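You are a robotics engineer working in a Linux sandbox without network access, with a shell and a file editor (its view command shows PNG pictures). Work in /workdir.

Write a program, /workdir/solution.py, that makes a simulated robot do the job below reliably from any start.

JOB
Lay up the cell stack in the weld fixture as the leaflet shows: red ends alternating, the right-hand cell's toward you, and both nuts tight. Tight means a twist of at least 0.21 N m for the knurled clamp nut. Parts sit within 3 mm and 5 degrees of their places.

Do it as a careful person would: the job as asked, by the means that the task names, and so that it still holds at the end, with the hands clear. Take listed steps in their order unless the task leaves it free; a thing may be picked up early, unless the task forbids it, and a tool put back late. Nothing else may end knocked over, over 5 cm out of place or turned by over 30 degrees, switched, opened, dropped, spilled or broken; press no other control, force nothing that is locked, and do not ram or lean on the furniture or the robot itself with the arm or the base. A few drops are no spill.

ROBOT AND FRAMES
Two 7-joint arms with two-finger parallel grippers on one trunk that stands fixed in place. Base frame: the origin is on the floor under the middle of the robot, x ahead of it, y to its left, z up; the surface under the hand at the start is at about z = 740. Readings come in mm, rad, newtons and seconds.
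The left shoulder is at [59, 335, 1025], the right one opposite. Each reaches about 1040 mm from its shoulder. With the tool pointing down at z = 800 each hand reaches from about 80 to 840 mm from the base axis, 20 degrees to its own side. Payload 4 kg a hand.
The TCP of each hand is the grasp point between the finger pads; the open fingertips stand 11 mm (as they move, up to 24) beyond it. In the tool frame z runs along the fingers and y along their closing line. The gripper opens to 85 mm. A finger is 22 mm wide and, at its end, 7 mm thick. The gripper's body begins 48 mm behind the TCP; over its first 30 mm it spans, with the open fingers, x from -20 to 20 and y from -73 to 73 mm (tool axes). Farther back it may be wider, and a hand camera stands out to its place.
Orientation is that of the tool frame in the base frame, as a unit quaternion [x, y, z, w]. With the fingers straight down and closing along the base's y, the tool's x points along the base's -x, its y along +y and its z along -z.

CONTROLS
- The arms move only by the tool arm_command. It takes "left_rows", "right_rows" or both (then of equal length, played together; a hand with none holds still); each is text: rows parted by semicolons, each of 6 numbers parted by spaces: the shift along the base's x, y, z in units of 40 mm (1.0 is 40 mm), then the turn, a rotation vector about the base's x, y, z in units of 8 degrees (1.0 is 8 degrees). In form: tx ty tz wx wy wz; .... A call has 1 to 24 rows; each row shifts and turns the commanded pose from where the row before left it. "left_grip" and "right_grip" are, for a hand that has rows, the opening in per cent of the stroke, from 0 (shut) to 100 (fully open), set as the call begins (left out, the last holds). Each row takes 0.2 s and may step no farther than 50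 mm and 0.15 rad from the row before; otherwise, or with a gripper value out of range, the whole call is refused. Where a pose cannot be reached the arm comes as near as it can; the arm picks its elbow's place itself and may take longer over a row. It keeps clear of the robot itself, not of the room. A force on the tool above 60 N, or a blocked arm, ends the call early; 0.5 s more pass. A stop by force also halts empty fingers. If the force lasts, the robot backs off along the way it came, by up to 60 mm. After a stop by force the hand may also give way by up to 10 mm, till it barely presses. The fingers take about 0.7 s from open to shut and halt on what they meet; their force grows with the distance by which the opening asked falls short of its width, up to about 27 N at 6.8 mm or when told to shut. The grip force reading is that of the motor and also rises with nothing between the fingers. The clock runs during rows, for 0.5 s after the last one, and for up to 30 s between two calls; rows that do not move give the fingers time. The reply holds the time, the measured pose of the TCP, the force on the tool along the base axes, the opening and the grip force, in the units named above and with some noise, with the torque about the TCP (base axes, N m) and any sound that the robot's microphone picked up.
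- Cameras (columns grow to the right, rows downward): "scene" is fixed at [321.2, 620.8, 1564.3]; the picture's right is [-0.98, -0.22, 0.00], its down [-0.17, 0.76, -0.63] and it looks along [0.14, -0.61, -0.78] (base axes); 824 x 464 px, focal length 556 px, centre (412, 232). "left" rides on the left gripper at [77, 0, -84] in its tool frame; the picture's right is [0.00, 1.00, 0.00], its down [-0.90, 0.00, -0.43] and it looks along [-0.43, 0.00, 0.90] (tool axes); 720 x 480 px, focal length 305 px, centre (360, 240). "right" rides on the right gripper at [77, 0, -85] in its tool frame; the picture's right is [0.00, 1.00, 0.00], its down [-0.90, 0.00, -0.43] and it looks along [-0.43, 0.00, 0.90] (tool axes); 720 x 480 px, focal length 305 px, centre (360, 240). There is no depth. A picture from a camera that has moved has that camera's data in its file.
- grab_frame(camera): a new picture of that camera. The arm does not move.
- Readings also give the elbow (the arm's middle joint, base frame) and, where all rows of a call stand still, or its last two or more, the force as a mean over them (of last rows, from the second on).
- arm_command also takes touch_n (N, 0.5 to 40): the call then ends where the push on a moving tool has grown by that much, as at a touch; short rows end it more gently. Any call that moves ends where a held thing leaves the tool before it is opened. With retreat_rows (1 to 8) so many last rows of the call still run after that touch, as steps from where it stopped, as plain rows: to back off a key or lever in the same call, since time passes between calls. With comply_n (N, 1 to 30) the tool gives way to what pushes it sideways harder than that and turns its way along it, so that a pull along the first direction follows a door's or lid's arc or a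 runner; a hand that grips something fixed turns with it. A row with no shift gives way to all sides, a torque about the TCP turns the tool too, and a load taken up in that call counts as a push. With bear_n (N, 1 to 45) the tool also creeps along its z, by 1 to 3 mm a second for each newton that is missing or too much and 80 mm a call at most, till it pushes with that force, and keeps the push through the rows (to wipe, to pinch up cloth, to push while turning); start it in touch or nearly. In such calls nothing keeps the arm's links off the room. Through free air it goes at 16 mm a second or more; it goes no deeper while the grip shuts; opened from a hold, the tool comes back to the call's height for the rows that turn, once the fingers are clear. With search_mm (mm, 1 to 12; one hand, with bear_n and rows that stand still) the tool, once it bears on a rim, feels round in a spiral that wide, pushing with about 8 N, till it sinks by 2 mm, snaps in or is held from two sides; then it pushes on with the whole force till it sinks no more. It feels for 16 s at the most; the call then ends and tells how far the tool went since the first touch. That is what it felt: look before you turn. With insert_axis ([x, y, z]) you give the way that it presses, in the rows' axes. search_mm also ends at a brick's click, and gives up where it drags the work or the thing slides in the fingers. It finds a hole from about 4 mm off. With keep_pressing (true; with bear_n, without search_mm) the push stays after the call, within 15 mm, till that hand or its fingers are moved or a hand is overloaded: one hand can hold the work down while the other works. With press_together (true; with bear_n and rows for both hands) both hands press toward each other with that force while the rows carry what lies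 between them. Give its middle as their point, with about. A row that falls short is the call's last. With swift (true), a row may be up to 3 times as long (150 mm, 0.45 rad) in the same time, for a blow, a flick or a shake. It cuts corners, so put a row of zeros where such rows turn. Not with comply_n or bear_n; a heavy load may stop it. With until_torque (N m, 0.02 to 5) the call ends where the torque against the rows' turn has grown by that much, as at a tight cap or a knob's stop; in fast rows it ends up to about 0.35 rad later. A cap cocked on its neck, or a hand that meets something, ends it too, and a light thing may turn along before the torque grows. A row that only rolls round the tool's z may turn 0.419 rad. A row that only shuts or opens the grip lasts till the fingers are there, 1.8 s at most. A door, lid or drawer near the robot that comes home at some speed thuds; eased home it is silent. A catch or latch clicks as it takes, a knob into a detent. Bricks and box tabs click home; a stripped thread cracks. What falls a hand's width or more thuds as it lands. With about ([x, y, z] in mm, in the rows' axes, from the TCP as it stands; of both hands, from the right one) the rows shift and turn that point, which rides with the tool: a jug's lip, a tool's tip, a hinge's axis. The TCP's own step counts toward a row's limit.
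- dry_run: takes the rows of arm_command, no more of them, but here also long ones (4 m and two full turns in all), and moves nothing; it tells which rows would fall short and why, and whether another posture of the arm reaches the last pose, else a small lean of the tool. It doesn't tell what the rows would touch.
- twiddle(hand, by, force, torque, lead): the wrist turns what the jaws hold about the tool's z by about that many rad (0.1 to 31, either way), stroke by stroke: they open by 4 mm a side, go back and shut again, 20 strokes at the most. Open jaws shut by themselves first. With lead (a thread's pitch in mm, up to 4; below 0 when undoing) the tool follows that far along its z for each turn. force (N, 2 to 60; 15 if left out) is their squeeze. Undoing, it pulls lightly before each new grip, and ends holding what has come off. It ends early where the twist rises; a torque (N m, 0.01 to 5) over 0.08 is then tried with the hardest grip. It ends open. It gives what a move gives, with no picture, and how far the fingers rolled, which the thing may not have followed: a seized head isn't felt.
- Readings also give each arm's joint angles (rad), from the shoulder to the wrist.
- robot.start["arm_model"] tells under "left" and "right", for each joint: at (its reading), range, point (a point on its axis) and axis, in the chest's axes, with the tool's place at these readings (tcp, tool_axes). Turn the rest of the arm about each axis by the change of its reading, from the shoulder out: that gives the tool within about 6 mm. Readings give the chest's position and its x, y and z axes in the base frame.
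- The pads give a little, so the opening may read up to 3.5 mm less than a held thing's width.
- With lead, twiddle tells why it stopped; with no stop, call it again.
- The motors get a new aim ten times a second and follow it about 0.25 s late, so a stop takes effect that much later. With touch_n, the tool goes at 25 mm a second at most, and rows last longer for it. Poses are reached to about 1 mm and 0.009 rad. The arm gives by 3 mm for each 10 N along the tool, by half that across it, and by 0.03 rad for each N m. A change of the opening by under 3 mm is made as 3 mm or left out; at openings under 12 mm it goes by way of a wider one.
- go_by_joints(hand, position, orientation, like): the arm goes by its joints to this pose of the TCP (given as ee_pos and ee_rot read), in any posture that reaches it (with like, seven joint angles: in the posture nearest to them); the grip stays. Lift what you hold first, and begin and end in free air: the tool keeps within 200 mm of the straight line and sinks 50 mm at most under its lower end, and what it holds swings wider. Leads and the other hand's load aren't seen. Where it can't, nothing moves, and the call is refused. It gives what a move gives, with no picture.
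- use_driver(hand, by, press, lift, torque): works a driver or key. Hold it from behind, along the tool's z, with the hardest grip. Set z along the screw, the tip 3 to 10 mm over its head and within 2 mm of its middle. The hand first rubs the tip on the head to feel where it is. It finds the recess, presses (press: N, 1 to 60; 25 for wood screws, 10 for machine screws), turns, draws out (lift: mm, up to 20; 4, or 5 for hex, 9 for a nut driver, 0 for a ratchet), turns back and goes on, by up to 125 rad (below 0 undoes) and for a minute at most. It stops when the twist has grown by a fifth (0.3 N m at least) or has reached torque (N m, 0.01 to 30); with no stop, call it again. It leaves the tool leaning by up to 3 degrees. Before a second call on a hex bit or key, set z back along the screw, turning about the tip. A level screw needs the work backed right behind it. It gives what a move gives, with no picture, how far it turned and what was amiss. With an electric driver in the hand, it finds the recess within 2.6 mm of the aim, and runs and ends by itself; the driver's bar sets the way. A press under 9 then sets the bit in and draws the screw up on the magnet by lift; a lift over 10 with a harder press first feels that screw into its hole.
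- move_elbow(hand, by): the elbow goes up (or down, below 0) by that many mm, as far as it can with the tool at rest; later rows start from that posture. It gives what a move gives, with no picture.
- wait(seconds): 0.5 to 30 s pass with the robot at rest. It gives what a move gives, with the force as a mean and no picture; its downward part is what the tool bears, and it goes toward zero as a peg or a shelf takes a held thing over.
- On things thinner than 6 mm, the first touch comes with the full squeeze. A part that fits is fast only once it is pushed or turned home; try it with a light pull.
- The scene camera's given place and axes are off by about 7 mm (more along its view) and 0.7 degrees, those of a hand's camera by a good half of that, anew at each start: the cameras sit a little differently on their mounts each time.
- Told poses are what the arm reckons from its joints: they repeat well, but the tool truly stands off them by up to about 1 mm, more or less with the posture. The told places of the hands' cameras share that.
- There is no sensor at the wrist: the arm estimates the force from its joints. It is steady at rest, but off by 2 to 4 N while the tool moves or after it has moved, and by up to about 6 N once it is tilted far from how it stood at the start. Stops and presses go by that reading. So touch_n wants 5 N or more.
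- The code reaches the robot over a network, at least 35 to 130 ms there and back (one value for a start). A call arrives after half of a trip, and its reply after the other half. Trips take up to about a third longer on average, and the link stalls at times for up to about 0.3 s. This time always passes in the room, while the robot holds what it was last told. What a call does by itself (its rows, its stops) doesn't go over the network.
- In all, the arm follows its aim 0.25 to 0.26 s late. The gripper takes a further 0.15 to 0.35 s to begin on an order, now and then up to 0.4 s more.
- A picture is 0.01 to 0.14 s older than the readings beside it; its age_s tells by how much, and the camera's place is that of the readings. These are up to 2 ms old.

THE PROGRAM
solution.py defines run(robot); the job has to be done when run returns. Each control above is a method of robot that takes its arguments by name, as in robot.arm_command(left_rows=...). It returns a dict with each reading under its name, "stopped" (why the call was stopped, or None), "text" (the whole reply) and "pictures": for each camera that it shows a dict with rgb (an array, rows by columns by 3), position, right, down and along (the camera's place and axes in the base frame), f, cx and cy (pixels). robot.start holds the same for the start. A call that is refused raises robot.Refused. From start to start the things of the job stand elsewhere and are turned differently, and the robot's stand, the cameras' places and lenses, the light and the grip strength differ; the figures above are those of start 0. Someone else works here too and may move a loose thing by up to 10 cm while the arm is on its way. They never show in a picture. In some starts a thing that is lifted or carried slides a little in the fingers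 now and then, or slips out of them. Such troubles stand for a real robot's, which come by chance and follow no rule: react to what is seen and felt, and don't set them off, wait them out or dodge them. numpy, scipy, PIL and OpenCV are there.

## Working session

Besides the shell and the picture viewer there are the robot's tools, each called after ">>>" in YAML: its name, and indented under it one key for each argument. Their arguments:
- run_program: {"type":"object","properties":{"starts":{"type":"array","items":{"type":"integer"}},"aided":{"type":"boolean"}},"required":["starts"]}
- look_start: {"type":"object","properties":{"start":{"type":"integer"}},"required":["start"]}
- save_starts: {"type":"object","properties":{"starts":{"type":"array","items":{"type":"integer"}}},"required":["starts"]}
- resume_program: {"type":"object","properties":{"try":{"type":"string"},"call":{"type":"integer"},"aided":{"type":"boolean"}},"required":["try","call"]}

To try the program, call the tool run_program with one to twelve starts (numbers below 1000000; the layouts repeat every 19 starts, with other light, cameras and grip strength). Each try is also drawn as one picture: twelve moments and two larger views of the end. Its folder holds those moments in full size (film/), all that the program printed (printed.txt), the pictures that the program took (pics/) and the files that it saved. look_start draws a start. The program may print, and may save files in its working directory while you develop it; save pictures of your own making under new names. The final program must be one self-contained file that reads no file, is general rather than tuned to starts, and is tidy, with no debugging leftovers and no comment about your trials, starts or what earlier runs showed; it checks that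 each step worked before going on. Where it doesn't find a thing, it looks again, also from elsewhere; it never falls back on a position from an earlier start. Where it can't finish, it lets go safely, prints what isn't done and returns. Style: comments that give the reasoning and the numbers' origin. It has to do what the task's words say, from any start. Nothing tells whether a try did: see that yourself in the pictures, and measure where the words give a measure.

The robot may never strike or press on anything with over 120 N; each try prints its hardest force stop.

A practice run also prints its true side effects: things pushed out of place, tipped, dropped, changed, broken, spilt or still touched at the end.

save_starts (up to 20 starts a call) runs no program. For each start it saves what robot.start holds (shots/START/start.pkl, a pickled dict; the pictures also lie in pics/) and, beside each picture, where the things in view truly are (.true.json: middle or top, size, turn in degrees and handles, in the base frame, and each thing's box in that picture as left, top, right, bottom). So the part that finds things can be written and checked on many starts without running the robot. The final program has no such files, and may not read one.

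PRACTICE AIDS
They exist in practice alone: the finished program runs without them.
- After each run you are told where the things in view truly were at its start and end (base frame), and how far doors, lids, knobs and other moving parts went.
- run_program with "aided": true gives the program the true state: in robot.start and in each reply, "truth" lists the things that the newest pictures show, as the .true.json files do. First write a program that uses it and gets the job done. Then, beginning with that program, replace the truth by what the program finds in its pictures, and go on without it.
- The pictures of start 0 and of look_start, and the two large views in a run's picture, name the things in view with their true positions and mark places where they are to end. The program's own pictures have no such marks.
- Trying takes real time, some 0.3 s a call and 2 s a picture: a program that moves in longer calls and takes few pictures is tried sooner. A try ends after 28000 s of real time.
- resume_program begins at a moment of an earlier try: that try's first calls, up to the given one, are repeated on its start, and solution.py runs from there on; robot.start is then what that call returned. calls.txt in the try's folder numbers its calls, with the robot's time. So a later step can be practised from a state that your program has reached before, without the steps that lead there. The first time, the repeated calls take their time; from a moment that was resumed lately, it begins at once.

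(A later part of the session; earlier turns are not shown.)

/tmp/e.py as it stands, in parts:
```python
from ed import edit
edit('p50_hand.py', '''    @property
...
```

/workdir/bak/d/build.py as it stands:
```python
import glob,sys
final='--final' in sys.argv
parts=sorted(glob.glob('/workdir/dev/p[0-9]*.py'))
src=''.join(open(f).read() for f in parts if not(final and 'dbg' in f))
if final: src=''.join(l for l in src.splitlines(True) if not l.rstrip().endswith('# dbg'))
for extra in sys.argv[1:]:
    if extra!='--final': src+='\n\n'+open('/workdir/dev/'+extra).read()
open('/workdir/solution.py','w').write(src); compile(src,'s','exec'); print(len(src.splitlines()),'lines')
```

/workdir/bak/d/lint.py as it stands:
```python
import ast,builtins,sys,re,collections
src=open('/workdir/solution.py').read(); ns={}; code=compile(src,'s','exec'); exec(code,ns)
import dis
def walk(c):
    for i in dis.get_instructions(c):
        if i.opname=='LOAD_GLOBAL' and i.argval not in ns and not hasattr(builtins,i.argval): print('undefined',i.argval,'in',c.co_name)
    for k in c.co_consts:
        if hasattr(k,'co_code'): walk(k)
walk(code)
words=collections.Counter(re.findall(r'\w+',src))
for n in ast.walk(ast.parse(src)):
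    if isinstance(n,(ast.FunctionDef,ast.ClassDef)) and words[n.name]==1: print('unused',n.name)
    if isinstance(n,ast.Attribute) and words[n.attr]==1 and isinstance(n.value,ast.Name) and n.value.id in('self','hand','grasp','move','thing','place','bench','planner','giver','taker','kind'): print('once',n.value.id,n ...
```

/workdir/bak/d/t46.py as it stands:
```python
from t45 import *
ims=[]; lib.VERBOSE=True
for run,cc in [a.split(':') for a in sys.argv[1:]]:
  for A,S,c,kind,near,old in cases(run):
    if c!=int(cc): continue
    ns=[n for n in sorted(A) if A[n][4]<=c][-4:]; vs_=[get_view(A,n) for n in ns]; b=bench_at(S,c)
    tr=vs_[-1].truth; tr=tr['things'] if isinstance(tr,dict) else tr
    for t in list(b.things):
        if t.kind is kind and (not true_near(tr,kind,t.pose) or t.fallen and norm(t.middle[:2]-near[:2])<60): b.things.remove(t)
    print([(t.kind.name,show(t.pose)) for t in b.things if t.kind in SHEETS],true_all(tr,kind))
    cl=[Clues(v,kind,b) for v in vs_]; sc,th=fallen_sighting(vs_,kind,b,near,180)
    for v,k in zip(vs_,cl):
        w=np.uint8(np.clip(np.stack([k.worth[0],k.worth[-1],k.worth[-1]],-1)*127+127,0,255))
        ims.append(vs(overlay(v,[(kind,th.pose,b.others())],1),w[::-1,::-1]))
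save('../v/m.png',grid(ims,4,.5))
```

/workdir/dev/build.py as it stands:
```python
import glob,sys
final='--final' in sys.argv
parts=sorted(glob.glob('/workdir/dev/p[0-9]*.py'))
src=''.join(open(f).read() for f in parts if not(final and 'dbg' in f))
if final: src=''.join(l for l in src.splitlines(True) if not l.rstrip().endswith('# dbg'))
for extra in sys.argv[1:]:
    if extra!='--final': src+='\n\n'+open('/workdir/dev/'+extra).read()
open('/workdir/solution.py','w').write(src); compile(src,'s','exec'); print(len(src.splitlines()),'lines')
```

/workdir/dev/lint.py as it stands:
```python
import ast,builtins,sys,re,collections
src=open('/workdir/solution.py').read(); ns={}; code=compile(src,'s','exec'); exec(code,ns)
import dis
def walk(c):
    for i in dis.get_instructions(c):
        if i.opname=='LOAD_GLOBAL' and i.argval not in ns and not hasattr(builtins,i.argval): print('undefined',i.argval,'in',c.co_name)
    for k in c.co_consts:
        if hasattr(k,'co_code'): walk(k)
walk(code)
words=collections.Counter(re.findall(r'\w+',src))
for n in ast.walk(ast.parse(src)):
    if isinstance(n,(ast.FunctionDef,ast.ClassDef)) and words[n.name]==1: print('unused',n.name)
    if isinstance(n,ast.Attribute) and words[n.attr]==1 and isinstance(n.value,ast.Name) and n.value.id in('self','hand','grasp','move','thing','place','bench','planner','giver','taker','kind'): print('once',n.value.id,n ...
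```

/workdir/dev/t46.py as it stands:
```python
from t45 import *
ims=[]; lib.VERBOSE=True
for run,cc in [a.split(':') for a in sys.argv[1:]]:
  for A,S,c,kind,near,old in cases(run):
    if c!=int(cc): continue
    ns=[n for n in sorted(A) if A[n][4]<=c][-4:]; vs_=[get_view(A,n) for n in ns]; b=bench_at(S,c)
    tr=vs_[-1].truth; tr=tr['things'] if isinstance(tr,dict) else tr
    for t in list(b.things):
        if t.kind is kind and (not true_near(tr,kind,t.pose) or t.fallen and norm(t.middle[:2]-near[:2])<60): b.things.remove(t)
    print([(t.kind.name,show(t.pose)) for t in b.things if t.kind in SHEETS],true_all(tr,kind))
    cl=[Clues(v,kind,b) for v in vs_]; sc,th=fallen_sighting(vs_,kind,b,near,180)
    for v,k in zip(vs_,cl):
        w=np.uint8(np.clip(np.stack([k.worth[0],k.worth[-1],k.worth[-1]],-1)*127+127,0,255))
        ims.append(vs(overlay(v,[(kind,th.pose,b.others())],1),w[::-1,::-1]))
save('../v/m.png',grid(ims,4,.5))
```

```bash
cd /workdir/dev; cat t40.py replay.py cv.py p90_dbg.py x_drop.py; grep -h "UNTWIST" ../*/02[5-8]*/log.txt 2>/dev/null | cut -c1-200 | head -40
```

```text
# offline planner test on fallen poses
from replay import *
import sys
def job_of(run,snap=None):
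    S=pickle.load(open(f'/workdir/runs/{run}/snaps.pkl','rb')); s=S[min(k for k in S if k>=(snap or 0))]
    class R: start=pickle.load(open(f'/workdir/runs/{run}/tape.pkl','rb'))[0][2]
    job=Job(R); restore(job,s); return job
def rest_on_floor(kind,T,z=740): return shifted(T,(z-bounds(solids([(kind,T)]))[0][:,2].min())*Z)
def report(job,thing,tag=''):
    t=time.time(); p=Planner(job.hands,job.bench,thing); place=next(q for q in job.places if q.kind is thing.kind and not q.move); t1=time.time()
    d=p.direct(place); i=p.indirect(place); m=min(d+i,key=lambda m:m.cost,default=None)
    print(tag,thing.kind.name[:9],show(inv(job.fixture.pose)@thing.pose@pose((0,0,thing.kind.height/2))),'picks',len(p.picks),'direct',len(d),'ind',len(i),'t %.1f %.1f'%(t1-t,time.time()-t1),
          '' if m is None else ('%s %.1f %s %s'%(m.hand.side,m.cost,'relay' if m.relay else 'direct' if m.place else 'stage',gshow(m.grasp))))
    return m
if __name__=='__main__':
    job=job_of('020_start4'); F=job.fixture.pose; rng=np.random.default_rng(1)
    for t in job.bench.things: print(t.kind.name,show(inv(F)@t.pose))
    for kind,rests in ((SEPARATOR,[pose(roll=90)]),(PLATE,[pose(roll=90)]),(CELL,[pose(roll=90)]),(NUT,[pose(roll=90)]),(RED_LUG,[pose(roll=100),pose(pitch=101)]),(BRIDGE,[pose(pitch=90),pose(roll=180),pose(roll=133)])):
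        thing=job.bench.loose(kind)[0]; old=thing.pose
        for rest in rests:
          for n in range(4):
            for _ in range(500):
                T=rest_on_floor(kind,F@pose((rng.uniform(-200,50),rng.uniform(-300,300),0),rng.uniform(0,360))@rest@pose((0,0,-kind.height/2)))
                if gap(solids([(kind,T)]),solids(job.bench.others(thing)))>10: break
            thing.pose=T; report(job,thing)
        thing.pose=old
# replays a recorded try offline with the program that ran it, and keeps the inputs of every fit
from lib import *
import lib,sys,io,contextlib
from PIL import Image
class End(BaseException): pass
class Replay:
    class Refused(Exception): pass
    def __init__(s,run,stop=None):
        s.dir=f'{HERE}/../runs/{run}'; s.tape=pickle.load(open(s.dir+'/tape.pkl','rb')); s.i=0; s.stop=stop
        s.files=sorted((f for f in glob.glob(s.dir+'/pics/*.png') if not os.path.basename(f).startswith('000')),key=lambda f:int(os.path.basename(f).split('_')[0])); s.k=0
        s.start=s.tape[0][2]
        for c,p in s.start['pictures'].items(): p['file']=f'{s.dir}/pics/000_{c}.png'; p['rgb']=rgb(p['file'])
    def __getattr__(s,name):
        def call(**kw):
            s.i+=1
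            if s.i>=len(s.tape) or (s.stop and s.i>s.stop): raise End()
            n,k,r=s.tape[s.i]
            if n!=name: print('DIVERGED at',s.i,n,name,file=sys.stderr); raise End()
            if isinstance(r,str): raise s.Refused(r)
            r=dict(r)
            if r.get('pictures'):
                r['pictures']={c:dict(p,rgb=rgb(s.files[s.k]),file=s.files[s.k]) for c,p in r['pictures'].items()}; s.k+=1
            return r
        return call
def rgb(f): return np.array(Image.open(f).convert('RGB'))
KINDS={k.name:k for k in (*PARTS,*RACKS,FIXTURE,LEAFLET)}
def replay(run,stop=None,current=False,quiet=True):
    ns={}; exec(compile(open(f'{HERE}/../solution.py' if current else f'{HERE}/../runs/{run}/solution.py').read(),'sol','exec'),ns); fits=[]
    V=ns['View']; i0,c0,s0=V.__init__,V.correct,ns['settle']
    def init(s,p,w,e): s.raw=({k:v for k,v in p.items() if k!='rgb'},w); i0(s,p,w,e)
    def corr(s,e): s.err=np.array(e); c0(s,e)
    def settle(views,kind,T,spread,reach,others=(),about=None,**kw):
        out=s0(views,kind,T,spread,reach,others,about,**kw); by=sys._getframe(1).f_code.co_name
        if by=='best_fit': by=sys._getframe(2).f_code.co_name; by=sys._getframe(3).f_code.co_name if by=='refit' else by
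        if by not in('<genexpr>','sightings'): fits.append(dict(call=ns['CALLS'][0],by=by,views=[(*v.raw,v.err) for v in views],kind=kind.name,T=T,out=out[0],score=out[1],others=[(k.name,P) for k,P in others],about=about,spread=spread,reach=reach))
        return out
    V.__init__,V.correct,ns['settle']=init,corr,settle
    job=ns['Job'](ns['Recorder'](Replay(run,stop)))
    with contextlib.redirect_stdout(io.StringIO() if quiet else sys.stdout):
        try: job.do()
        except End: pass
        except ns['Trouble'] as t: print('Trouble',t)
    return job,fits,ns
def fits(run):
    f=f'{HERE}/../runs/{run}/fits.pkl'
    if not os.path.exists(f): pickle.dump(replay(run)[1],open(f,'wb'))
    F=pickle.load(open(f,'rb'))
    for f in F: f['run']=run; f['kind']=KINDS.get(f['kind']); f['others']=[(KINDS[k],P) for k,P in f['others'] if k in KINDS]
    return F
def files(run): return sorted((f for f in glob.glob(f'{HERE}/../runs/{run}/pics/*.png') if not os.path.basename(f).startswith('000')),key=lambda f:int(os.path.basename(f).split('_')[0]))
def view_of(run,p,w,e): return View(dict(p,rgb=rgb(p['file'] if 'n' not in p else files(run)[p['n']-1])),w,e)
def views(f): return [view_of(f['run'],*v) for v in f['views']]
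def notes(run):
    N=pickle.load(open(f'{HERE}/../runs/{run}/notes.pkl','rb'))
    for n in N: n['run']=run; n['kind']=KINDS[n['kind']]
    return N
def grid(ims,cols,scale=1):
    im=vs(*[hs(*ims[i:i+cols]) for i in range(0,len(ims),cols)])
    return cv2.resize(im,None,fx=scale,fy=scale,interpolation=cv2.INTER_AREA) if scale!=1 else im
def all_views(run):
    """lazy: {file number: (side, meta, width, errors, my call number)}"""
    tape=pickle.load(open(f'{HERE}/../runs/{run}/tape.pkl','rb')); S=pickle.load(open(f'{HERE}/../runs/{run}/snaps.pkl','rb'))
    s=S[max(S)]; err=dict(zip(('right','left'),[h[0] for h in s['hands']])); fs=files(run); out={}; k=0; w={'left':85,'right':85}
    n=sum(1 for t in tape[1:] if isinstance(t[2],dict) and t[2].get('pictures')); k=len(fs)-n
    for i,(name,kw,r) in enumerate(tape):
        if not isinstance(r,dict): continue
        for c in w: w[c]=r.get(c+'_width',w[c])
        if i and r.get('pictures'):
            for c,p in r['pictures'].items():
                if c!='scene': out[int(os.path.basename(fs[k]).split('_')[0])]=(c,dict(p,file=fs[k]),w[c],err[c],i,r.get('truth'))
                k+=1
    return out,S
def get_view(A,n): c,p,w,e,i,t=A[n]; v=View(dict(p,rgb=rgb(p['file'])),w,e); v.truth=t; return v
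def things_of(s): return [(KINDS[n],T) for n,T,*_ in s['things']]
def triangulate(views,pixels):
    M=np.zeros((3,3)); b=np.zeros(3)
    for v,p in zip(views,pixels):
        d=unit(v.camera[:3,:3]@np.r_[(np.array(p)-v.centre)/v.f,1]); P=np.eye(3)-np.outer(d,d); M+=P; b+=P@v.camera[:3,3]
    return np.linalg.solve(M,b)
def ortho(v,T,z,xr,yr,s=4):
    """top view of the plane z in frame T; x up, y left"""
    xs=np.arange(xr[1],xr[0],-1/s); ys=np.arange(yr[1],yr[0],-1/s); P=np.stack(np.meshgrid(xs,ys,[z],indexing='ij'),-1)[:,:,0]
    im=np.clip(v.sample(v.project(carry(T,P))),0,255).astype(np.uint8).copy()
    for x in range(int(xr[0])//20*20+20,int(xr[1]),20): r=int((xr[1]-x)*s); cv2.line(im,(0,r),(8,r),(255,255,0)); cv2.putText(im,str(x),(10,r+4),0,.4,(255,255,0))
    for y in range(int(yr[0])//20*20+20,int(yr[1]),20): c=int((yr[1]-y)*s); cv2.line(im,(c,0),(c,8),(255,255,0)); cv2.putText(im,str(y),(c-10,20),0,.4,(255,255,0))
    return im
# python3 cv.py run cols scale call... : pictures taken at (or just before) these calls of my log
from replay import *
import sys
run=sys.argv[1]; A,S=all_views(run); ims=[]
for c in map(int,sys.argv[4:]):
    n=max(k for k in A if A[k][4]<=c); v=get_view(A,n); im=np.ascontiguousarray(np.clip(v.image,0,255).astype(np.uint8)[::-1,::-1]); cv2.putText(im,'%d %s'%(A[n][4],A[n][0]),(5,20),0,.7,(255,255,0),2); ims.append(im)
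save('../v/m.png',grid(ims,int(sys.argv[2]),float(sys.argv[3])))


import pickle, sys, time  # dbg
np.set_printoptions(precision=2, suppress=True, linewidth=200)
CALLS = [0, 0.0]
LOG, FITS, NOTES, PICS = [], [], [], [0, None]
def log(*a):
    if LOG: print('[%d %.0fs]' % tuple(CALLS), *a, file=LOG[0], flush=True)
    else: print('[%d %.0fs]' % tuple(CALLS), *a)
_i0, _c0, _s0 = View.__init__, View.correct, settle
def _vinit(s, p, w, e): s.raw = (dict({k: v for k, v in p.items() if k != 'rgb'}, n=p.get('n', PICS[0])), w); s.truth = PICS[1]; _i0(s, p, w, e)
def _vcorr(s, e): s.err = np.array(e); _c0(s, e)
View.__init__, View.correct = _vinit, _vcorr
def settle(views, kind, T, spread, reach, others=(), about=None):
    out = _s0(views, kind, T, spread, reach, others, about); f = sys._getframe(1)
    while f.f_code.co_name in ('best_fit', 'refit', '<listcomp>', '<genexpr>'): f = f.f_back
    if LOG and f.f_code.co_name != 'sightings':
        FITS.append(dict(call=CALLS[0], by=f.f_code.co_name, views=[(*v.raw, v.err) for v in views], kind=kind.name, T=T, out=out[0], score=out[1], others=[(getattr(k, 'name', ''), P) for k, P in others], about=about, spread=spread, reach=reach))
    return out
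def true_near(truth, kind, T):
    c = carry(T, (0, 0, (kind.height if kind is not CELL else 95) / 2))
    some = [t for t in (truth['things'] if isinstance(truth, dict) else truth or []) if kind.name in t['name']]
    t = min(some, key=lambda t: norm(t['centre'] - c), default=None)
    return (t['centre'] - c, t['tilt'], t['yaw']) if t and norm(t['centre'] - c) < 25 else None
def true_all(truth, kind): return [(t['centre'], t['tilt'], t['yaw']) for t in (truth['things'] if isinstance(truth, dict) else truth or []) if kind.name in t['name']]
def note(tag, move, view, **more):
    g, T = move.grasp, move.thing.pose
    NOTES.append(dict(tag=tag, call=CALLS[0], kind=g.kind.name, grasp=gshow(g), frame=g.frame, T=T, view=(*view.raw, view.err), truth=view.truth, **more))
    T = more.get('out', T); t = true_near(view.truth, g.kind, T)
    if t: log('  TRUTH', tag, 'off', (T @ g.frame)[:3, :3].T @ t[0], 'tilt', t[1], 'mine %.1f' % tilt_of(T))
def gshow(g): return '%s side %s w %.0f depth %.1f lean %d' % (g.use, np.round([*g.side[:3, 3], *Rotation.from_matrix(g.side[:3, :3]).as_rotvec(degrees=True)]).astype(int), g.width, g.depth, g.lean)
def show(T): return '(%.2f %.2f %.2f | %.2f %.2f %.2f)' % (*T[:3, 3], *Rotation.from_matrix(T[:3, :3]).as_euler('ZYX', degrees=True)[::-1])
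class Recorder:
    def __init__(self, robot):
        self.robot, self.start, self.tape, self.t0 = robot, robot.start, [], time.time()
        self.tape.append(('start', {}, self.thin(robot.start)))
        if type(robot).__name__ != 'Replay': LOG.append(open('log.txt', 'w'))
    def thin(self, r):
        r = dict(r)
        if r.get('pictures'): r['pictures'] = {c: {k: v for k, v in p.items() if k != 'rgb'} for c, p in r['pictures'].items()}
        return r
    def __getattr__(self, name):
        f = getattr(self.robot, name)
        if name == 'Refused': return f
        def call(**kw):
            try: r = f(**kw)
            except self.robot.Refused as e:
                self.tape.append((name, kw, str(e))); log('REFUSED', name, str(e)[:300]); raise
            self.tape.append((name, kw, self.thin(r))); CALLS[0] += 1; CALLS[1] = r.get('t', CALLS[1])
            if r.get('pictures'): PICS[:] = PICS[0] + 1, r.get('truth')
            extra = [l for l in r['text'].splitlines() if 'sound' in l.lower() or 'heard' in l.lower() or 'microph' in l.lower()]
            if extra or (r.get('stopped') and 'touch_n' not in kw): log('   !!', name, r.get('stopped'), extra)
            return r
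        return call
    def save(self):
        if type(self.robot).__name__ != 'Replay': pickle.dump(self.tape, open('tape.pkl', 'wb')); pickle.dump(FITS, open('fits.pkl', 'wb')); pickle.dump(NOTES, open('notes.pkl', 'wb'))
        log('real time', round(time.time() - self.t0), 'cpu', round(time.process_time()))
def state_of(job):
    things = job.bench.things
    return dict(things=[(t.kind.name, t.pose, t.loose) for t in things], bare=np.packbits(job.bench.bare),
                hands=[(h.errors, h.told_error, h.far_x, h.aim) for h in job.hands], busy=job.hands.index(job.busy),
                places=[things.index(p.move.thing) if p.move else None for p in job.places], call=CALLS[0], lost={k.name: v for k, v in job.bench.lost.items()})
def snapshot(job):
    if type(job.robot.robot).__name__ != 'Replay' and not job.busy.load:
        SNAPS[CALLS[0]] = state_of(job); pickle.dump(SNAPS, open('snaps.pkl', 'wb'))
SNAPS = {}
def restore(job, s):
    kinds = {k.name: k for k in (*PARTS, *RACKS, FIXTURE, LEAFLET)}
    for name, T, loose, *_ in s['things']:
        job.bench.things.append(Thing(kinds[name], T, loose))
    job.bench.bare = np.unpackbits(s['bare'])[:job.bench.bare.size].reshape(job.bench.bare.shape).astype(bool)
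    for h, v in zip(job.hands, s['hands']): h.errors, h.told_error, h.far_x, h.aim = v
    job.busy, job.fixture = job.hands[s['busy']], job.bench.of(FIXTURE)[0]
    for p, i in zip(job.places, s['places']):
        if i is not None:
            t = job.bench.things[i]; h = job.hands[0]; g = min(GRASPS[p.kind], key=lambda g: g.cost + strain(h, t.pose @ g.pose, p.kind))
            p.move = Move(0, h, g, t, shifted(min(p.seats(job.fixture.pose), key=lambda T: norm(turn_of(inv(T) @ t.pose))), p.thread * Z), p)
    for t in [t for t in job.bench.things if t.fallen]: job.bench.forget(t)
    for r, at in zip(RACKS, ((45.6, -260.2, 0), (35.4, 270, 0))):
        if not job.bench.of(r): job.bench.things.append(Thing(r, job.fixture.pose @ pose(at), False))
    job.bench.lost.update({kinds[k]: v if isinstance(v, list) else [v] for k, v in s.get('lost', {}).items() if len(v)})
    job.survey = lambda: None
VERBOSE = False
# dev only: lets things fall on purpose, to practise the recovery
DROP = dict(kinds={'separator': 2, 'pressure plate': 1}, steps=1, seed=2, left=None, rng=None)
_follow, _lift, _jinit = Hand.follow, Job.lift, Job.__init__
def _jinit2(job, robot):
    _jinit(job, robot); job.steps = job.steps[:DROP['steps']]
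    DROP['rng'] = np.random.default_rng(int(abs(robot.start['right_ee_pos'][0] * 1000 + robot.start['left_ee_pos'][1] * 10)) + DROP['seed'])
Job.__init__ = _jinit2
def _lift2(job, move):
    DROP['left'] = None
    if not move.rescue and DROP['kinds'].get(move.thing.kind.name, 0) > 0 and not getattr(move.thing, 'again', 0):
        DROP['kinds'][move.thing.kind.name] -= 1; DROP['left'] = int(DROP['rng'].integers(3, 24))
    _lift(job, move)
Job.lift = _lift2
def _follow2(hand, poses, width=None):
    n = DROP['left']
    if hand.load and n is not None:
        if n < len(poses) - 1 or len(poses) > 11:
            n = min(n, len(poses) - 2); DROP['left'] = None; log('INJECT drop', hand.load.kind.name, n, len(poses))
            if n: hand.command(poses[:n + 1])
            hand.command(poses[n:n + 4], hand.width + 12); hand.grip(0)
            log('INJECT did not fall'); return
        DROP['left'] -= len(poses) - 1
    _follow(hand, poses, width)
Hand.follow = _follow2
[40 110s]   UNTWIST right [-100.5   -29.79  -50.71  125.02  -23.32   75.92   69.5 ] [ 250. -380. 1000.   -0.    0. -170.] 
[49 143s]   UNTWIST right [ 42.    47.33  18.91  62.62 -14.21  72.48 -25.1 ] [ 560.      0.    900.99   -0.      0.   -180.  ] 
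[63 195s]   UNTWIST left [ 44.58  47.9   24.98  63.43 -19.08  72.59 -21.6 ] [560.     0.   900.99   0.     0.   180.  ] 
[50 149s]   UNTWIST right [ 28.99  47.21  -9.68  62.4    7.91  71.1  -38.27] [ 560.      0.    900.99   -0.      0.   -180.  ] 
[64 199s]   UNTWIST left [ 36.33  46.41   5.9   63.2   -4.3   70.59 -31.  ] [560.     0.   900.99   0.     0.   180.  ] 
[1 6s]   UNTWIST right [115.68 -31.68  78.78  86.12  31.63  99.12 146.79] [ 419.6  -345.7  1129.8     0.     -0.11    0.  ] 
[51 151s]   UNTWIST right [ 32.03  46.81  -2.52  62.4    1.78  70.87 -34.49] [ 560.      0.    900.99   -0.      0.   -180.  ] 
[65 202s]   UNTWIST left [ 37.18  46.98   8.19  62.22  -6.02  71.62 -29.91] [560.     0.   900.99   0.     0.   180.  ] 
[19 363s]   UNTWIST right [  20.11   44.18   10.6    60.62  -18.28   72.19 -103.02] [ 646.77 -114.4   944.03   10.72   -1.88 -275.38] 
[38 450s]   UNTWIST right [ 28.71  46.29  31.28  60.62 -34.32  77.58 -94.08] [ 644.17 -115.32  944.45   11.49   -1.03 -275.38] 
[1 6s]   UNTWIST right [124.39 -30.02  73.4   90.18  28.99  97.98 130.92] [ 383.9  -254.8  1129.8    -0.     -0.11   -0.11] 
[85 283s]   UNTWIST left [ 70.99  37.47  -2.41 110.01 111.21  37.3  171.89] [ 404.97 -206.46  918.3   -28.6   -47.59 -164.6 ] separator
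[86 285s]   UNTWIST left [103.71  37.18  46.18 108.92  96.72   9.11 176.59] [ 404.87 -207.16  973.67  -28.7   -47.63 -164.67] separator
[88 287s]   UNTWIST left [103.59  37.18  46.12 108.92  96.77   9.11 176.53] [ 405.07 -206.86  973.27  -28.53  -47.65 -164.55] separator
```

```bash
cd /workdir/dev; cat ed.py; cat > ed2.py <<'EOF'
from ed import edit as _e
def edit(f, a, b): _e(f, [(a, b)])
EOF
sed -i 's/^from ed import edit/from ed2 import edit/' /tmp/e.py; head -3 ed.py
```

```text
def edit(f,*pairs):
    s=open(f).read()
    for a,b in pairs:
        assert s.count(a)==1,(f,a,s.count(a))
        s=s.replace(a,b)
    open(f,'w').write(s)
def edit(f,*pairs):
    s=open(f).read()
    for a,b in pairs:
```

```bash
cd /workdir/dev; sed -i 's/_e(f, \[(a, b)\])/_e(f, (a, b))/' ed2.py; PYTHONPATH=. python3 /tmp/e.py; grep -n "Refused" p*.py; python3 build.py; python3 lint.py; grep -v "  new\|spot\|  rack\|calibrated\|anchor\|  held\|hover\|inspect\|not allowed" ../runs/028_start33/log.txt | awk -F'[][ ]' '$2>=170 && $2<=330' | cut -c1-260 | head -70
```

```text
p50_hand.py:58:        except self.robot.Refused as refusal:
p50_hand.py:224:        with contextlib.suppress(self.robot.Refused):       # a way that is too long to be asked about
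p90_dbg.py:44:        if name == 'Refused': return f
p90_dbg.py:47:            except self.robot.Refused as e:
2467 lines
unused run
unused restore
unused __getattr__
[170 338s]   in hand (0.02 -0.05 -0.01 | -0.02 -0.02 0.05) w 2.8
[170 338s]   TRUTH gauge off [-1.31  0.91  1.52] tilt 0 mine 0.1
[179 346s]   fed False short 0 (-0.38 -0.18 -1.41 | 0.00 0.09 -0.04) [-0.5 -2.2  4.5]
[186 354s]   seated [0.71 0.7 ] 0.71 (-0.56 -0.55 -1.75 | -0.07 0.50 0.05) [0.71 0.67 0.48 0.38 0.34 0.19 0.16 0.17]
[187 354s] left plate   right cost 3.1 place side [ 0  0 84  0  0  0] w 8 depth 11.5 lean 18 (590.92 -244.82 745.15 | -0.58 -0.09 0.16) -> (545.18 -0.92 754.00 | 0.00 0.00 0.21)
[196 371s]   gripped 8.0 23.4 [-0.9 -1.5  2.4] (-0.42 -0.19 -0.28 | 0.25 -0.51 0.36)
[199 377s] INJECT drop pressure plate 0 5
[201 380s] TROUBLE the pressure plate slipped out of the fingers
[210 402s]   sighting pressure plate [580.42  -0.24 740.  ] 0.09 (714.69 36.08 811.74 | 36.33 -64.00 -26.79) TRUTH [([567.0, 5.0, 817.0], 36, -88.0), ([592.0, -405.0, 788.0], 0, -90.0)]
[243 518s]   sighting pressure plate [462.  28. 740.] 0.2 (588.14 17.56 776.88 | -10.22 -20.72 13.86) TRUTH (array([ -5.25, -16.27,   1.69]), 36, -88.0)
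[252 570s]   sighting pressure plate [572.25  21.27 740.  ] 0.13 (573.58 23.95 773.86 | 4.20 19.04 -165.56) TRUTH (array([  7.33, -18.53,   3.78]), 36, -88.0)
[262 623s]   sighting pressure plate [ 590. -260.  740.] 0.16 (802.18 -424.94 804.43 | -67.92 40.17 9.24) TRUTH [([567.0, 5.0, 817.0], 36, -88.0), ([592.0, -405.0, 788.0], 0, -90.0)]
[275 678s]   sighting pressure plate [ 805.96 -385.13  740.  ] 0.18 (887.96 -413.60 754.36 | -24.34 -6.76 89.16) TRUTH [([567.0, 5.0, 817.0], 36, -88.0), ([592.0, -405.0, 788.0], 0, -90.0)]
[285 732s]   sighting pressure plate [ 614. -132.  740.] 0.08 (679.12 68.62 762.45 | 52.96 -17.55 -12.93) TRUTH [([567.0, 5.0, 817.0], 36, -88.0), ([592.0, -405.0, 788.0], 0, -90.0)]
[315 833s]   sighting pressure plate [618.  40. 740.] 0.1 (565.16 17.58 751.12 | -5.75 -2.05 12.24) TRUTH [([567.0, 5.0, 817.0], 36, -88.0), ([592.0, -405.0, 788.0], 0, -90.0)]
[324 885s]   sighting pressure plate [ 606. -116.  740.] 0.06 (707.08 53.02 768.36 | -49.08 17.19 152.11) TRUTH [([567.0, 5.0, 817.0], 36, -88.0), ([592.0, -405.0, 788.0], 0, -90.0)]
```

```bash
cd /workdir/dev; python3 t46.py 028_start33:210 2>&1 | cut -c1-200 | head -60; grep -n "PLATE\b" p30*.py | head; sed -n '/^def make_plate/,/^def /p;/^def make_separator/,/^def /p' p30*.py
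```

```text
[('separator', '(545.41 -63.92 752.87 | -0.04 0.05 0.30)'), ('pressure plate', '(590.33 -404.32 743.23 | -0.13 0.54 0.15)'), ('separator', '(544.95 -95.21 752.25 | -0.07 0.50 0.25)'), ('separator', '(
[0 0s]      0.19 0.05 True (630.72 34.81 812.80 | 8.45 -2.20 4.61)
[0 0s]      0.21 0.02 True (629.32 35.95 816.27 | 9.56 -3.75 3.22)
[0 0s]      0.19 0.02 True (675.89 22.41 829.97 | -30.94 60.19 143.46)
[0 0s]      0.17 0.02 True (672.71 25.25 832.94 | -33.27 61.56 151.82)
[0 0s]      0.19 0.03 True (676.18 27.49 827.05 | 35.88 -63.59 -26.18)
[0 0s]      0.15 -0.02 False (671.41 31.10 816.99 | 37.44 -67.99 -15.33)
[0 0s]      0.16 0.05 True (631.45 35.63 814.51 | -11.42 3.14 -176.32)
[0 0s]      0.2 0.02 True (629.42 36.60 816.26 | -10.39 3.91 -177.24)
[0 0s]      0.2 0.02 True (670.07 8.71 829.18 | -7.11 60.94 144.82)
[0 0s]      0.2 -0.01 True (663.79 11.43 828.64 | -5.59 53.39 143.28)
[0 0s]      0.17 0.04 True (630.79 32.21 811.45 | 172.19 1.42 -177.02)
[0 0s]      0.15 0.01 True (628.60 32.25 815.24 | 169.90 2.55 -178.58)
[0 0s]      0.14 0.02 True (672.51 3.48 840.76 | 3.41 -76.85 -30.21)
[0 0s]      0.13 -0.0 True (672.87 4.57 845.81 | -0.16 -77.90 -18.89)
[0 0s]      0.19 0.03 True (593.39 59.58 856.09 | 18.13 -53.53 125.65)
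[0 0s]      0.18 0.0 True (593.57 58.10 853.90 | 19.84 -53.57 126.06)
[0 0s]      0.15 0.03 True (695.62 23.37 801.81 | -11.42 -0.36 175.29)
[0 0s]      0.12 -0.01 True (703.28 18.10 807.26 | -17.40 1.87 173.24)
[0 0s]      0.16 0.02 True (671.70 30.60 868.68 | 6.53 31.97 -178.61)
[0 0s]      0.15 0.01 True (671.18 27.95 877.05 | 7.43 34.32 -177.64)
[0 0s]      0.2 0.04 True (632.65 35.66 817.75 | 7.63 -5.41 5.20)
[0 0s]      0.14 -0.02 True (651.54 43.36 813.62 | 0.87 -6.28 5.68)
[0 0s]      0.21 -0.1 False (666.17 37.51 790.40 | 32.04 -63.86 -30.82)
[0 0s]      0.15 -0.04 False (623.19 37.66 813.10 | 179.17 0.39 -177.67)
[0 0s]      0.16 -0.01 True (643.22 40.08 818.09 | 3.43 -6.12 3.74)
[0 0s]      0.16 0.0 False (617.33 32.54 810.37 | 8.68 -4.67 6.02)
[0 0s]      0.18 -0.01 False (668.26 27.09 821.55 | 46.65 -70.72 -25.32)
[0 0s]      0.18 -0.0 False (608.31 34.50 812.01 | 169.50 -4.55 177.74)
[0 0s]      0.17 -0.0 True (661.57 44.42 827.36 | -3.89 -6.55 8.99)
[0 0s]      0.15 -0.03 False (613.36 34.12 814.22 | 10.49 -8.01 0.25)
[0 0s]      0.17 -0.01 True (664.83 21.93 823.24 | 33.89 -59.45 -25.16)
[0 0s]      0.14 -0.05 False (606.90 38.63 803.03 | 153.88 0.31 -179.19)
[0 0s]      0.18 0.02 True (650.68 35.22 831.91 | -2.12 -7.52 5.64)
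[0 0s]      0.16 -0.03 True (628.76 44.54 812.12 | 7.51 0.67 3.71)
[0 0s]      0.15 -0.02 False (668.21 34.35 809.84 | 44.52 -71.78 -26.22)
[0 0s]      0.16 -0.0 True (635.62 39.72 814.99 | 169.05 3.72 -178.98)
[0 0s]      0.17 0.0 True (631.20 33.52 808.66 | -3.20 -1.04 6.53)
[0 0s]      0.22 0.02 True (629.45 30.53 819.78 | -1.66 -3.60 4.41)
[0 0s]      0.14 -0.03 False (591.42 29.60 809.39 | -1.75 -3.50 6.69)
[0 0s]      0.14 -0.01 True (673.58 20.16 841.40 | 31.91 -61.47 -18.38)
[0 0s]      0.15 -0.04 True (644.19 41.96 822.64 | -2.54 -4.02 2.18)
[0 0s]      0.15 -0.03 False (610.45 35.64 811.22 | 0.58 -8.21 7.85)
[0 0s]      0.19 0.03 True (630.72 38.02 819.48 | 5.22 -1.95 5.97)
[0 0s]      0.14 -0.05 False (659.70 38.59 794.26 | 33.38 -65.69 -21.73)
[0 0s]      0.17 -0.01 True (633.57 37.15 804.13 | 6.59 -4.75 6.75)
[0 0s]      0.16 -0.01 False (626.60 35.64 808.95 | 3.71 1.60 2.11)
[0 0s]      0.15 -0.08 False (632.54 27.96 808.44 | -23.47 -2.66 2.93)
[0 0s]      0.17 -0.02 False (662.31 22.06 824.54 | 32.20 -59.58 -23.95)
[0 0s]      0.17 0.02 True (660.87 40.73 826.35 | 1.49 -5.02 7.50)
[0 0s]      0.15 0.01 True (642.48 38.07 803.19 | 17.94 -7.62 0.91)
[0 0s]      0.21 0.01 True (629.35 26.78 817.74 | -2.42 -3.12 1.85)
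[0 0s]      0.15 0.0 True (670.14 33.71 825.84 | 46.04 -68.19 -38.30)
[0 0s]      0.15 -0.01 True (652.88 38.39 809.00 | 19.05 -8.13 0.89)
[0 0s]      0.15 -0.05 False (622.09 37.82 810.71 | 3.64 -5.70 5.25)
[0 0s]      0.17 0.0 True (644.01 31.43 827.58 | -10.20 -6.21 7.91)
[0 0s]      0.18 -0.0 True (680.34 39.21 832.58 | 35.33 -66.65 -20.76)
[0 0s]      0.16 -0.02 True (632.98 35.21 807.24 | 32.85 -3.83 0.20)
[0 0s]      0.17 -0.0 False (623.04 36.65 811.43 | 14.80 -0.32 4.04)
[0 0s]      0.14 -0.05 False (623.38 25.53 809.40 | -14.84 -0.98 6.98)
210:PLATE = make_sheet('pressure plate', 2, 7.6, 83.5, 'pale', 'grey')
213:SHEETS, LUGS, BUSBARS = (SEPARATOR, PLATE), (RED_LUG, BLACK_LUG), (BRIDGE, RED_LUG, BLACK_LUG)
214:PARTS = (CELL, CARRIER, SEPARATOR, PLATE, BRIDGE, NUT, RED_LUG, BLACK_LUG)      # large ones first
215:RACKS = (make_rack('sheet rack', 75, 100, 30, [(y, 5, PLATE) if abs(y) == 80 else (y, 2.3, SEPARATOR) for y in range(-80, 81, 40)]),
```

View /workdir/v/m.png

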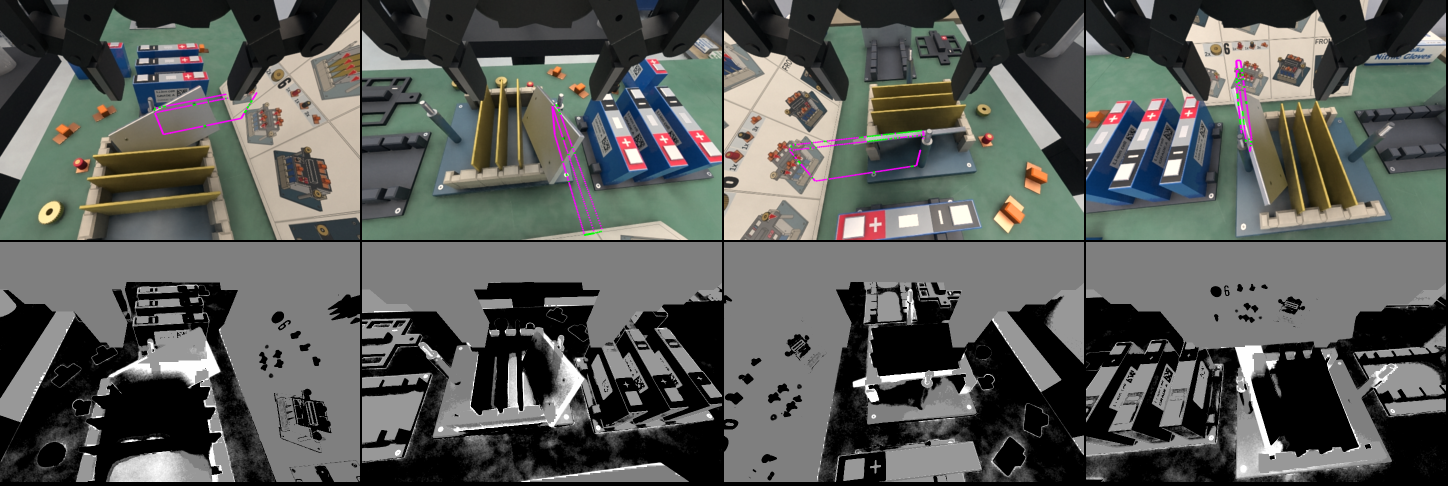

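```bash
cd /workdir/dev; sed -n '/^def make_sheet/,/^def make_[a-r,t-z]/p' p30*.py; sed -n '/^def make_fixture/,/^def /p' p30*.py; cat p20*.py
```

```text
def make_sheet(name, count, thickness, height, colour, face_colour):
    kind = Kind(name, count, height, 180, 2.0, (face_colour,))
    kind.bevel = 0.5
    kind.block((-80, -thickness / 2, 0), (80, thickness / 2, height))
    kind.coat(face_colour, *kind.boxes[0], (Y, -Y) if thickness < 5 else (X, -X, Y, -Y, Z, -Z))
    # Only the top edge spans the whole length when it is seen from above.
    for a in (-1, 1):
        kind.paint(colour, (a * 73, a * 77), (0,), height)
        kind.paint('no ' + colour, (a * 85, a * 90), (0,), height)
    kind.paint(colour, np.arange(-60, 61, 20), (0,), height)
    return kind


def make_cell():
def make_fixture():
    kind = Kind('weld fixture', 1, STUD_TOP, 180, 3.0, ('slate', 'cream', 'pale'))
    kind.frame(0, 0, 12.2, 96.9, 116.9)
    kind.solid((-96.9, -116.9, 0), (96.9, 116.9, 12.2))
    for a in (-1, 1):
        # The combs' walls are upright to 58.3; above that their teeth are chamfered.
        kind.solid((a * 74.8, -80, 0), (a * 92, 80, 58.3))
        kind.solid((a * 77.3, -78, 58.3), (a * 89.5, 78, COMB_TOP))
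        kind.edge((a * 92, -80, 58.3), (a * 92, 80, 58.3), a * X, a * X)
        kind.edge((a * 92, -80, FLOOR), (a * 92, 80, FLOOR), a * X, a * X)
        for b in (-1, 1):
            kind.ring(a * 86, b * 106, 14.35, 3.7)
            kind.edge((a * 74.8, b * 80, 58.3), (a * 92, b * 80, 58.3), Z, b * Y)
            kind.edge((a * 92, b * 80, FLOOR), (a * 92, b * 80, 58.3), a * X, b * Y)
            for tooth in ((2, PITCH - 2), (PITCH + 2, 59), (68, 80)):
                for z in (FLOOR, 58.3):
                    kind.edge(*[(a * 74.8, b * y, z) for y in tooth], -a * X, -a * X)
                for y in tooth:
                    kind.edge((a * 74.8, b * y, FLOOR), (a * 74.8, b * y, 58.3), -a * X, -a * X)
        kind.rod(0, a * STUD_Y, 7, FLOOR, 104)
        kind.rod(0, a * STUD_Y, 4, 104, STUD_TOP)
        kind.ring(0, a * STUD_Y, 104, 7)
        kind.ring(0, a * STUD_Y, STUD_TOP, 3.3)
    for a in (-1, 1):
        kind.paint('cream', (a * 84,), (15, -15, 45, -45, 74, -74), COMB_TOP)
        kind.paint('slate', (-75, -55, -35, 35, 55, 75), (a * 109,), FLOOR)
        kind.paint('no slate', (-70, -45, 45, 70), (a * 124,), FLOOR)
    kind.paint('slate', (-30, 0, 30), (-50, 0, 50), FLOOR)
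    return kind


def make_leaflet():


# ---------------------------------------------------------------- shapes and edge fitting

class Shape:
    """The edges of a thing that show in pictures, and the solids that hide things behind it."""

    def __init__(self, step=3.0):
        self.step = step
        self.bevel = 0.2                    # how far (mm) an edge may seem to be off, as it is rounded
        self.rows = np.zeros((0, 4, 3))     # point, tangent, normals of the two faces
        self.lines = np.zeros(0, int)       # the number of the edge that each row is on
        self.boxes = []                     # (low corner, high corner)
        self.rods = []                      # upright: (x, y, radius, z0, z1, outline shows)

    def _add(self, points, tangents, face_a, face_b):
        parts = np.broadcast_arrays(points, tangents, face_a, face_b)
        self.lines = np.r_[self.lines, np.full(len(points), len(self.rows))]
        self.rows = np.concatenate([self.rows, np.stack(parts, 1)])

    def edge(self, a, b, face_a, face_b):
        a, b = np.array(a, float), np.array(b, float)
        count = max(3, round(norm(b - a) / self.step))
        along = (np.arange(count)[:, None] + 1) / (count + 1)
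        self._add(a + along * (b - a), unit(b - a), face_a, face_b)

    def frame(self, x, y, z, half_x, half_y, face=Z):
        """The outline of a level rectangle that is seen from one side only."""
        for s in (-1, 1):
            self.edge((x - half_x, y + s * half_y, z), (x + half_x, y + s * half_y, z), face, face)
            self.edge((x + s * half_x, y - half_y, z), (x + s * half_x, y + half_y, z), face, face)

    def ring(self, x, y, z, radius, face=Z):
        a = np.linspace(0, 2 * np.pi, max(12, round(6.3 * radius / self.step)), endpoint=False)
        out = np.stack([np.cos(a), np.sin(a), 0 * a], 1)
        for arc in np.array_split(out, 4):
            self._add(np.array([x, y, z]) + radius * arc, np.cross(Z, arc), face, face)

    def solid(self, low, high):
        self.boxes.append((np.minimum(low, high).astype(float), np.maximum(low, high).astype(float)))

    def block(self, low, high):
        """A solid box with its twelve edges."""
        self.solid(low, high)
        ends, axes = np.array(self.boxes[-1]), np.eye(3)
        for i, j, k in ((0, 1, 2), (1, 2, 0), (2, 0, 1)):
            for sj, sk in itertools.product((0, 1), repeat=2):
                a, b = ends.copy()
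                a[j] = b[j] = ends[sj, j]
                a[k] = b[k] = ends[sk, k]
                self.edge(a, b, axes[j] * (2 * sj - 1), axes[k] * (2 * sk - 1))

    def rod(self, x, y, radius, z0, z1, outline=True):
        self.rods.append((x, y, radius, z0, z1, outline))

    def facing(self, eye):
        """Points, tangents and numbers of the edges that face an eye, all in the shape's frame."""
        points, tangents, face_a, face_b = self.rows.transpose(1, 0, 2)
        to_eye = eye - points
        keep = ((to_eye * face_a).sum(1) > 0) | ((to_eye * face_b).sum(1) > 0)
        points, tangents, lines = [points[keep]], [tangents[keep]], [self.lines[keep]]
        for x, y, radius, z0, z1, outline in self.rods:
            far = math.hypot(eye[0] - x, eye[1] - y)
            if outline and far > 2 * radius:
                z = np.arange(z0 + 2, z1 - 1, self.step)
                for side in (-1, 1):
                    a = math.atan2(eye[1] - y, eye[0] - x) + side * math.acos(radius / far)
                    points.append(np.c_[x + radius * math.cos(a) + 0 * z, y + radius * math.sin(a) + 0 * z, z])
                    tangents.append(np.tile(Z, (len(z), 1)))
                    lines.append(np.full(len(z), len(self.rows) + len(lines)))
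        return np.concatenate(points), np.concatenate(tangents), np.concatenate(lines)

    def meets(self, eye, ray, grow):
        """After how many of its lengths each ray from the eye meets the solids, grown by so many mm."""
        ray = np.where(np.abs(ray) < 1e-9, 1e-9, ray)
        spans = []
        for low, high in self.boxes:
            a, b = (low - grow - eye) / ray, (high + grow - eye) / ray
            spans.append((np.minimum(a, b).max(1), np.maximum(a, b).min(1)))
        for x, y, radius, z0, z1, _ in self.rods:
            off, flat = eye[:2] - (x, y), (ray[:, :2] ** 2).sum(1)
            mid = -(ray[:, :2] @ off) / flat
            half = np.sqrt(np.maximum(mid ** 2 - (off @ off - (radius + grow) ** 2) / flat, 0))
            a, b = (z0 - grow - eye[2]) / ray[:, 2], (z1 + grow - eye[2]) / ray[:, 2]
            spans.append((np.maximum(mid - half, np.minimum(a, b)), np.minimum(mid + half, np.maximum(a, b))))
        hits = [np.where(np.maximum(start, 0) < end, start, np.inf) for start, end in spans]
        return np.min(hits + [np.full(len(ray), np.inf)], 0)

    def hides(self, eye, points, grow):
        """Which points lie behind the solids, seen from the eye."""
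        ray = points - eye
        return self.meets(eye, ray, grow) < 1 - (1.0 + 2 * max(grow, 0)) / np.linalg.norm(ray, axis=1)


def solids(placed):
    """The solids of some (shape, pose) pairs as boxes: middles, axes (as rows), half sizes."""
    boxes = [(T, np.array(low), np.array(high)) for shape, T in placed for low, high in shape.boxes
             + [((x - r, y - r, z0), (x + r, y + r, z1)) for x, y, r, z0, z1, _ in shape.rods]]
    return (np.array([carry(T, (low + high) / 2) for T, low, high in boxes]),
            np.array([T[:3, :3].T for T, _, _ in boxes]),
            np.array([(high - low) / 2 for _, low, high in boxes]))


def moved(boxes, T):
    return carry(T, boxes[0]), boxes[1] @ T[:3, :3].T, boxes[2]


def bounds(boxes):
    """The low and high corners of the upright box round each of the boxes."""
    half = (np.abs(boxes[1]) * boxes[2][..., None]).sum(1)
    return boxes[0] - half, boxes[0] + half


def gaps(a, b, enough):
    """The least distance from each of some boxes to some others (below 0: they overlap), by the
    15 axes along which a pair of boxes can be apart. It may come out short, never long."""
    (low_a, high_a), (low_b, high_b) = bounds(a), bounds(b)
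    i, j = np.nonzero(np.maximum(low_a[:, None] - high_b, low_b - high_a[:, None]).max(2) < enough)
    across = np.cross(a[1][i, :, None], b[1][j, None]).reshape(-1, 9, 3)
    axes = np.concatenate([a[1][i], b[1][j], across / (np.linalg.norm(across, axis=2, keepdims=True) + 1e-9)], 1)
    apart = np.abs(axes @ (b[0][j] - a[0][i])[..., None])[..., 0]
    for boxes, k in ((a, i), (b, j)):
        apart -= (np.abs(axes @ boxes[1][k].transpose(0, 2, 1)) * boxes[2][k, None]).sum(2)
    least = np.full(len(low_a), float(enough))
    np.minimum.at(least, i, apart.max(1))
    return least


def gap(a, b, enough=40.0):
    return gaps(a, b, enough).min()


class Edges:
    """The edges in one picture that may belong to a shape: the three strongest steps of
    colour on a short line across each of its visible edge points."""

    def __init__(self, view, shape, T, reach, others=()):
        eye = view.camera[:3, 3]
        local_eye = carry(inv(T), eye)
        points, tangents, lines = shape.facing(local_eye)
        world = carry(T, points)
        keep = view.shows(world, 3) & ~shape.hides(local_eye, points, -0.3)
        for other, where in others:
            back = inv(where)
            keep[keep] = ~other.hides(carry(back, eye), carry(back, world[keep]), 0.8)
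        world, self.points = world[keep], points[keep]
        # The points of one edge share an error: 0.3 px of blur, and that of its bevel.
        shared = 0.3 ** 2 + (shape.bevel * view.f / np.linalg.norm(world - eye, axis=1)) ** 2
        self.weights = 1 / (0.7 ** 2 + shared * np.bincount(lines[keep])[lines[keep]])
        start = view.project(world)
        along = view.project(world + 0.5 * tangents[keep] @ T[:3, :3].T) - start
        along /= np.maximum(np.linalg.norm(along, axis=1, keepdims=True), 1e-9)
        self.normals = along[:, ::-1] * (1, -1)
        self.found = self.strength = np.zeros((0, 3))
        if not len(start):
            return
        # Half-pixel steps across the edge, averaged over 3 px along it against the grain.
        across = np.arange(-reach - 1.5, reach + 1.6, 0.5)
        line = start[:, None] + across[:, None] * self.normals[:, None]
        profile = sum(view.sample(line + s * along[:, None]) for s in (-1.2, 0, 1.2)) / 3
        slope = np.linalg.norm(profile[:, 2:] - profile[:, :-2], axis=2)
        left, mid, right = slope[:, :-2], slope[:, 1:-1], slope[:, 2:]
        peaks = np.where((mid >= left) & (mid > right), mid, 0)
        place = across[2:-2] + 0.25 * (left - right) / np.minimum(left - 2 * mid + right, -1e-6)
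        best = np.argsort(-peaks, axis=1)[:, :3]
        peaks = np.take_along_axis(peaks, best, 1)
        # A sharpened picture rings beside each edge, so weak steps next to strong ones count little.
        self.strength = peaks ** 2 / (peaks ** 2 + 8 ** 2 + (0.4 * peaks[:, :1]) ** 2)
        self.found = np.take_along_axis(place, best, 1) + (start * self.normals).sum(1)[:, None]

    def across(self, view, T):
        return (view.project(carry(T, self.points)) * self.normals).sum(1)

    def met(self, view, T):
        """How well each edge point lies on a step in the picture, from 0 to 1."""
        miss = self.found - self.across(view, T)[:, None]
        return (self.strength * np.exp(-0.5 * (miss / 0.8) ** 2)).max(1, initial=0)


def fit(scene, spread, reaches, start=None):
    """Finds the numbers x for which scene(x), a list of (view, shape, pose, what may hide it),
    lies on the pictures' edges. spread tells how far each number may be from 0, and reaches how
    many pixels are searched in each round. Gives x and, for each entry, how well each of its
    visible edge points is met (0 to 1)."""
    spread = np.array(spread, float)
    x = np.zeros(len(spread)) if start is None else np.array(start, float)
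    for reach in reaches:
        edges = [Edges(view, shape, T, reach, others) for view, shape, T, others in scene(x)]

        def across(numbers):
            return np.concatenate([e.across(view, T) for e, (view, _, T, _) in zip(edges, scene(numbers))])

        found = np.concatenate([e.found for e in edges])
        strength = np.concatenate([e.strength for e in edges])
        weights = np.concatenate([e.weights for e in edges])
        base = across(x)
        slopes = np.stack([(across(x + d) - base) / 0.01 for d in 0.01 * np.eye(len(x))], 1)
        step = np.zeros(len(x))
        # Each point is drawn to the steps near it; "near" narrows as the fit closes in.
        for width in np.geomspace(0.6 * reach, max(0.6, 0.2 * reach), 8):
            miss = found - (base + slopes @ step)[:, None]
            like = strength * np.exp(-0.5 * (miss / width) ** 2)
            share = like / (like.sum(1, keepdims=True) + 0.15)
            weight, pull = share.sum(1) * weights, (share * miss).sum(1) * weights
            step += np.linalg.solve(slopes.T @ (slopes * weight[:, None]) + np.diag(spread ** -2),
                                    slopes.T @ pull - (x + step) / spread ** 2)
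        x = x + step
    return x, [e.met(view, T) for e, (view, _, T, _) in zip(edges, scene(x))]
```

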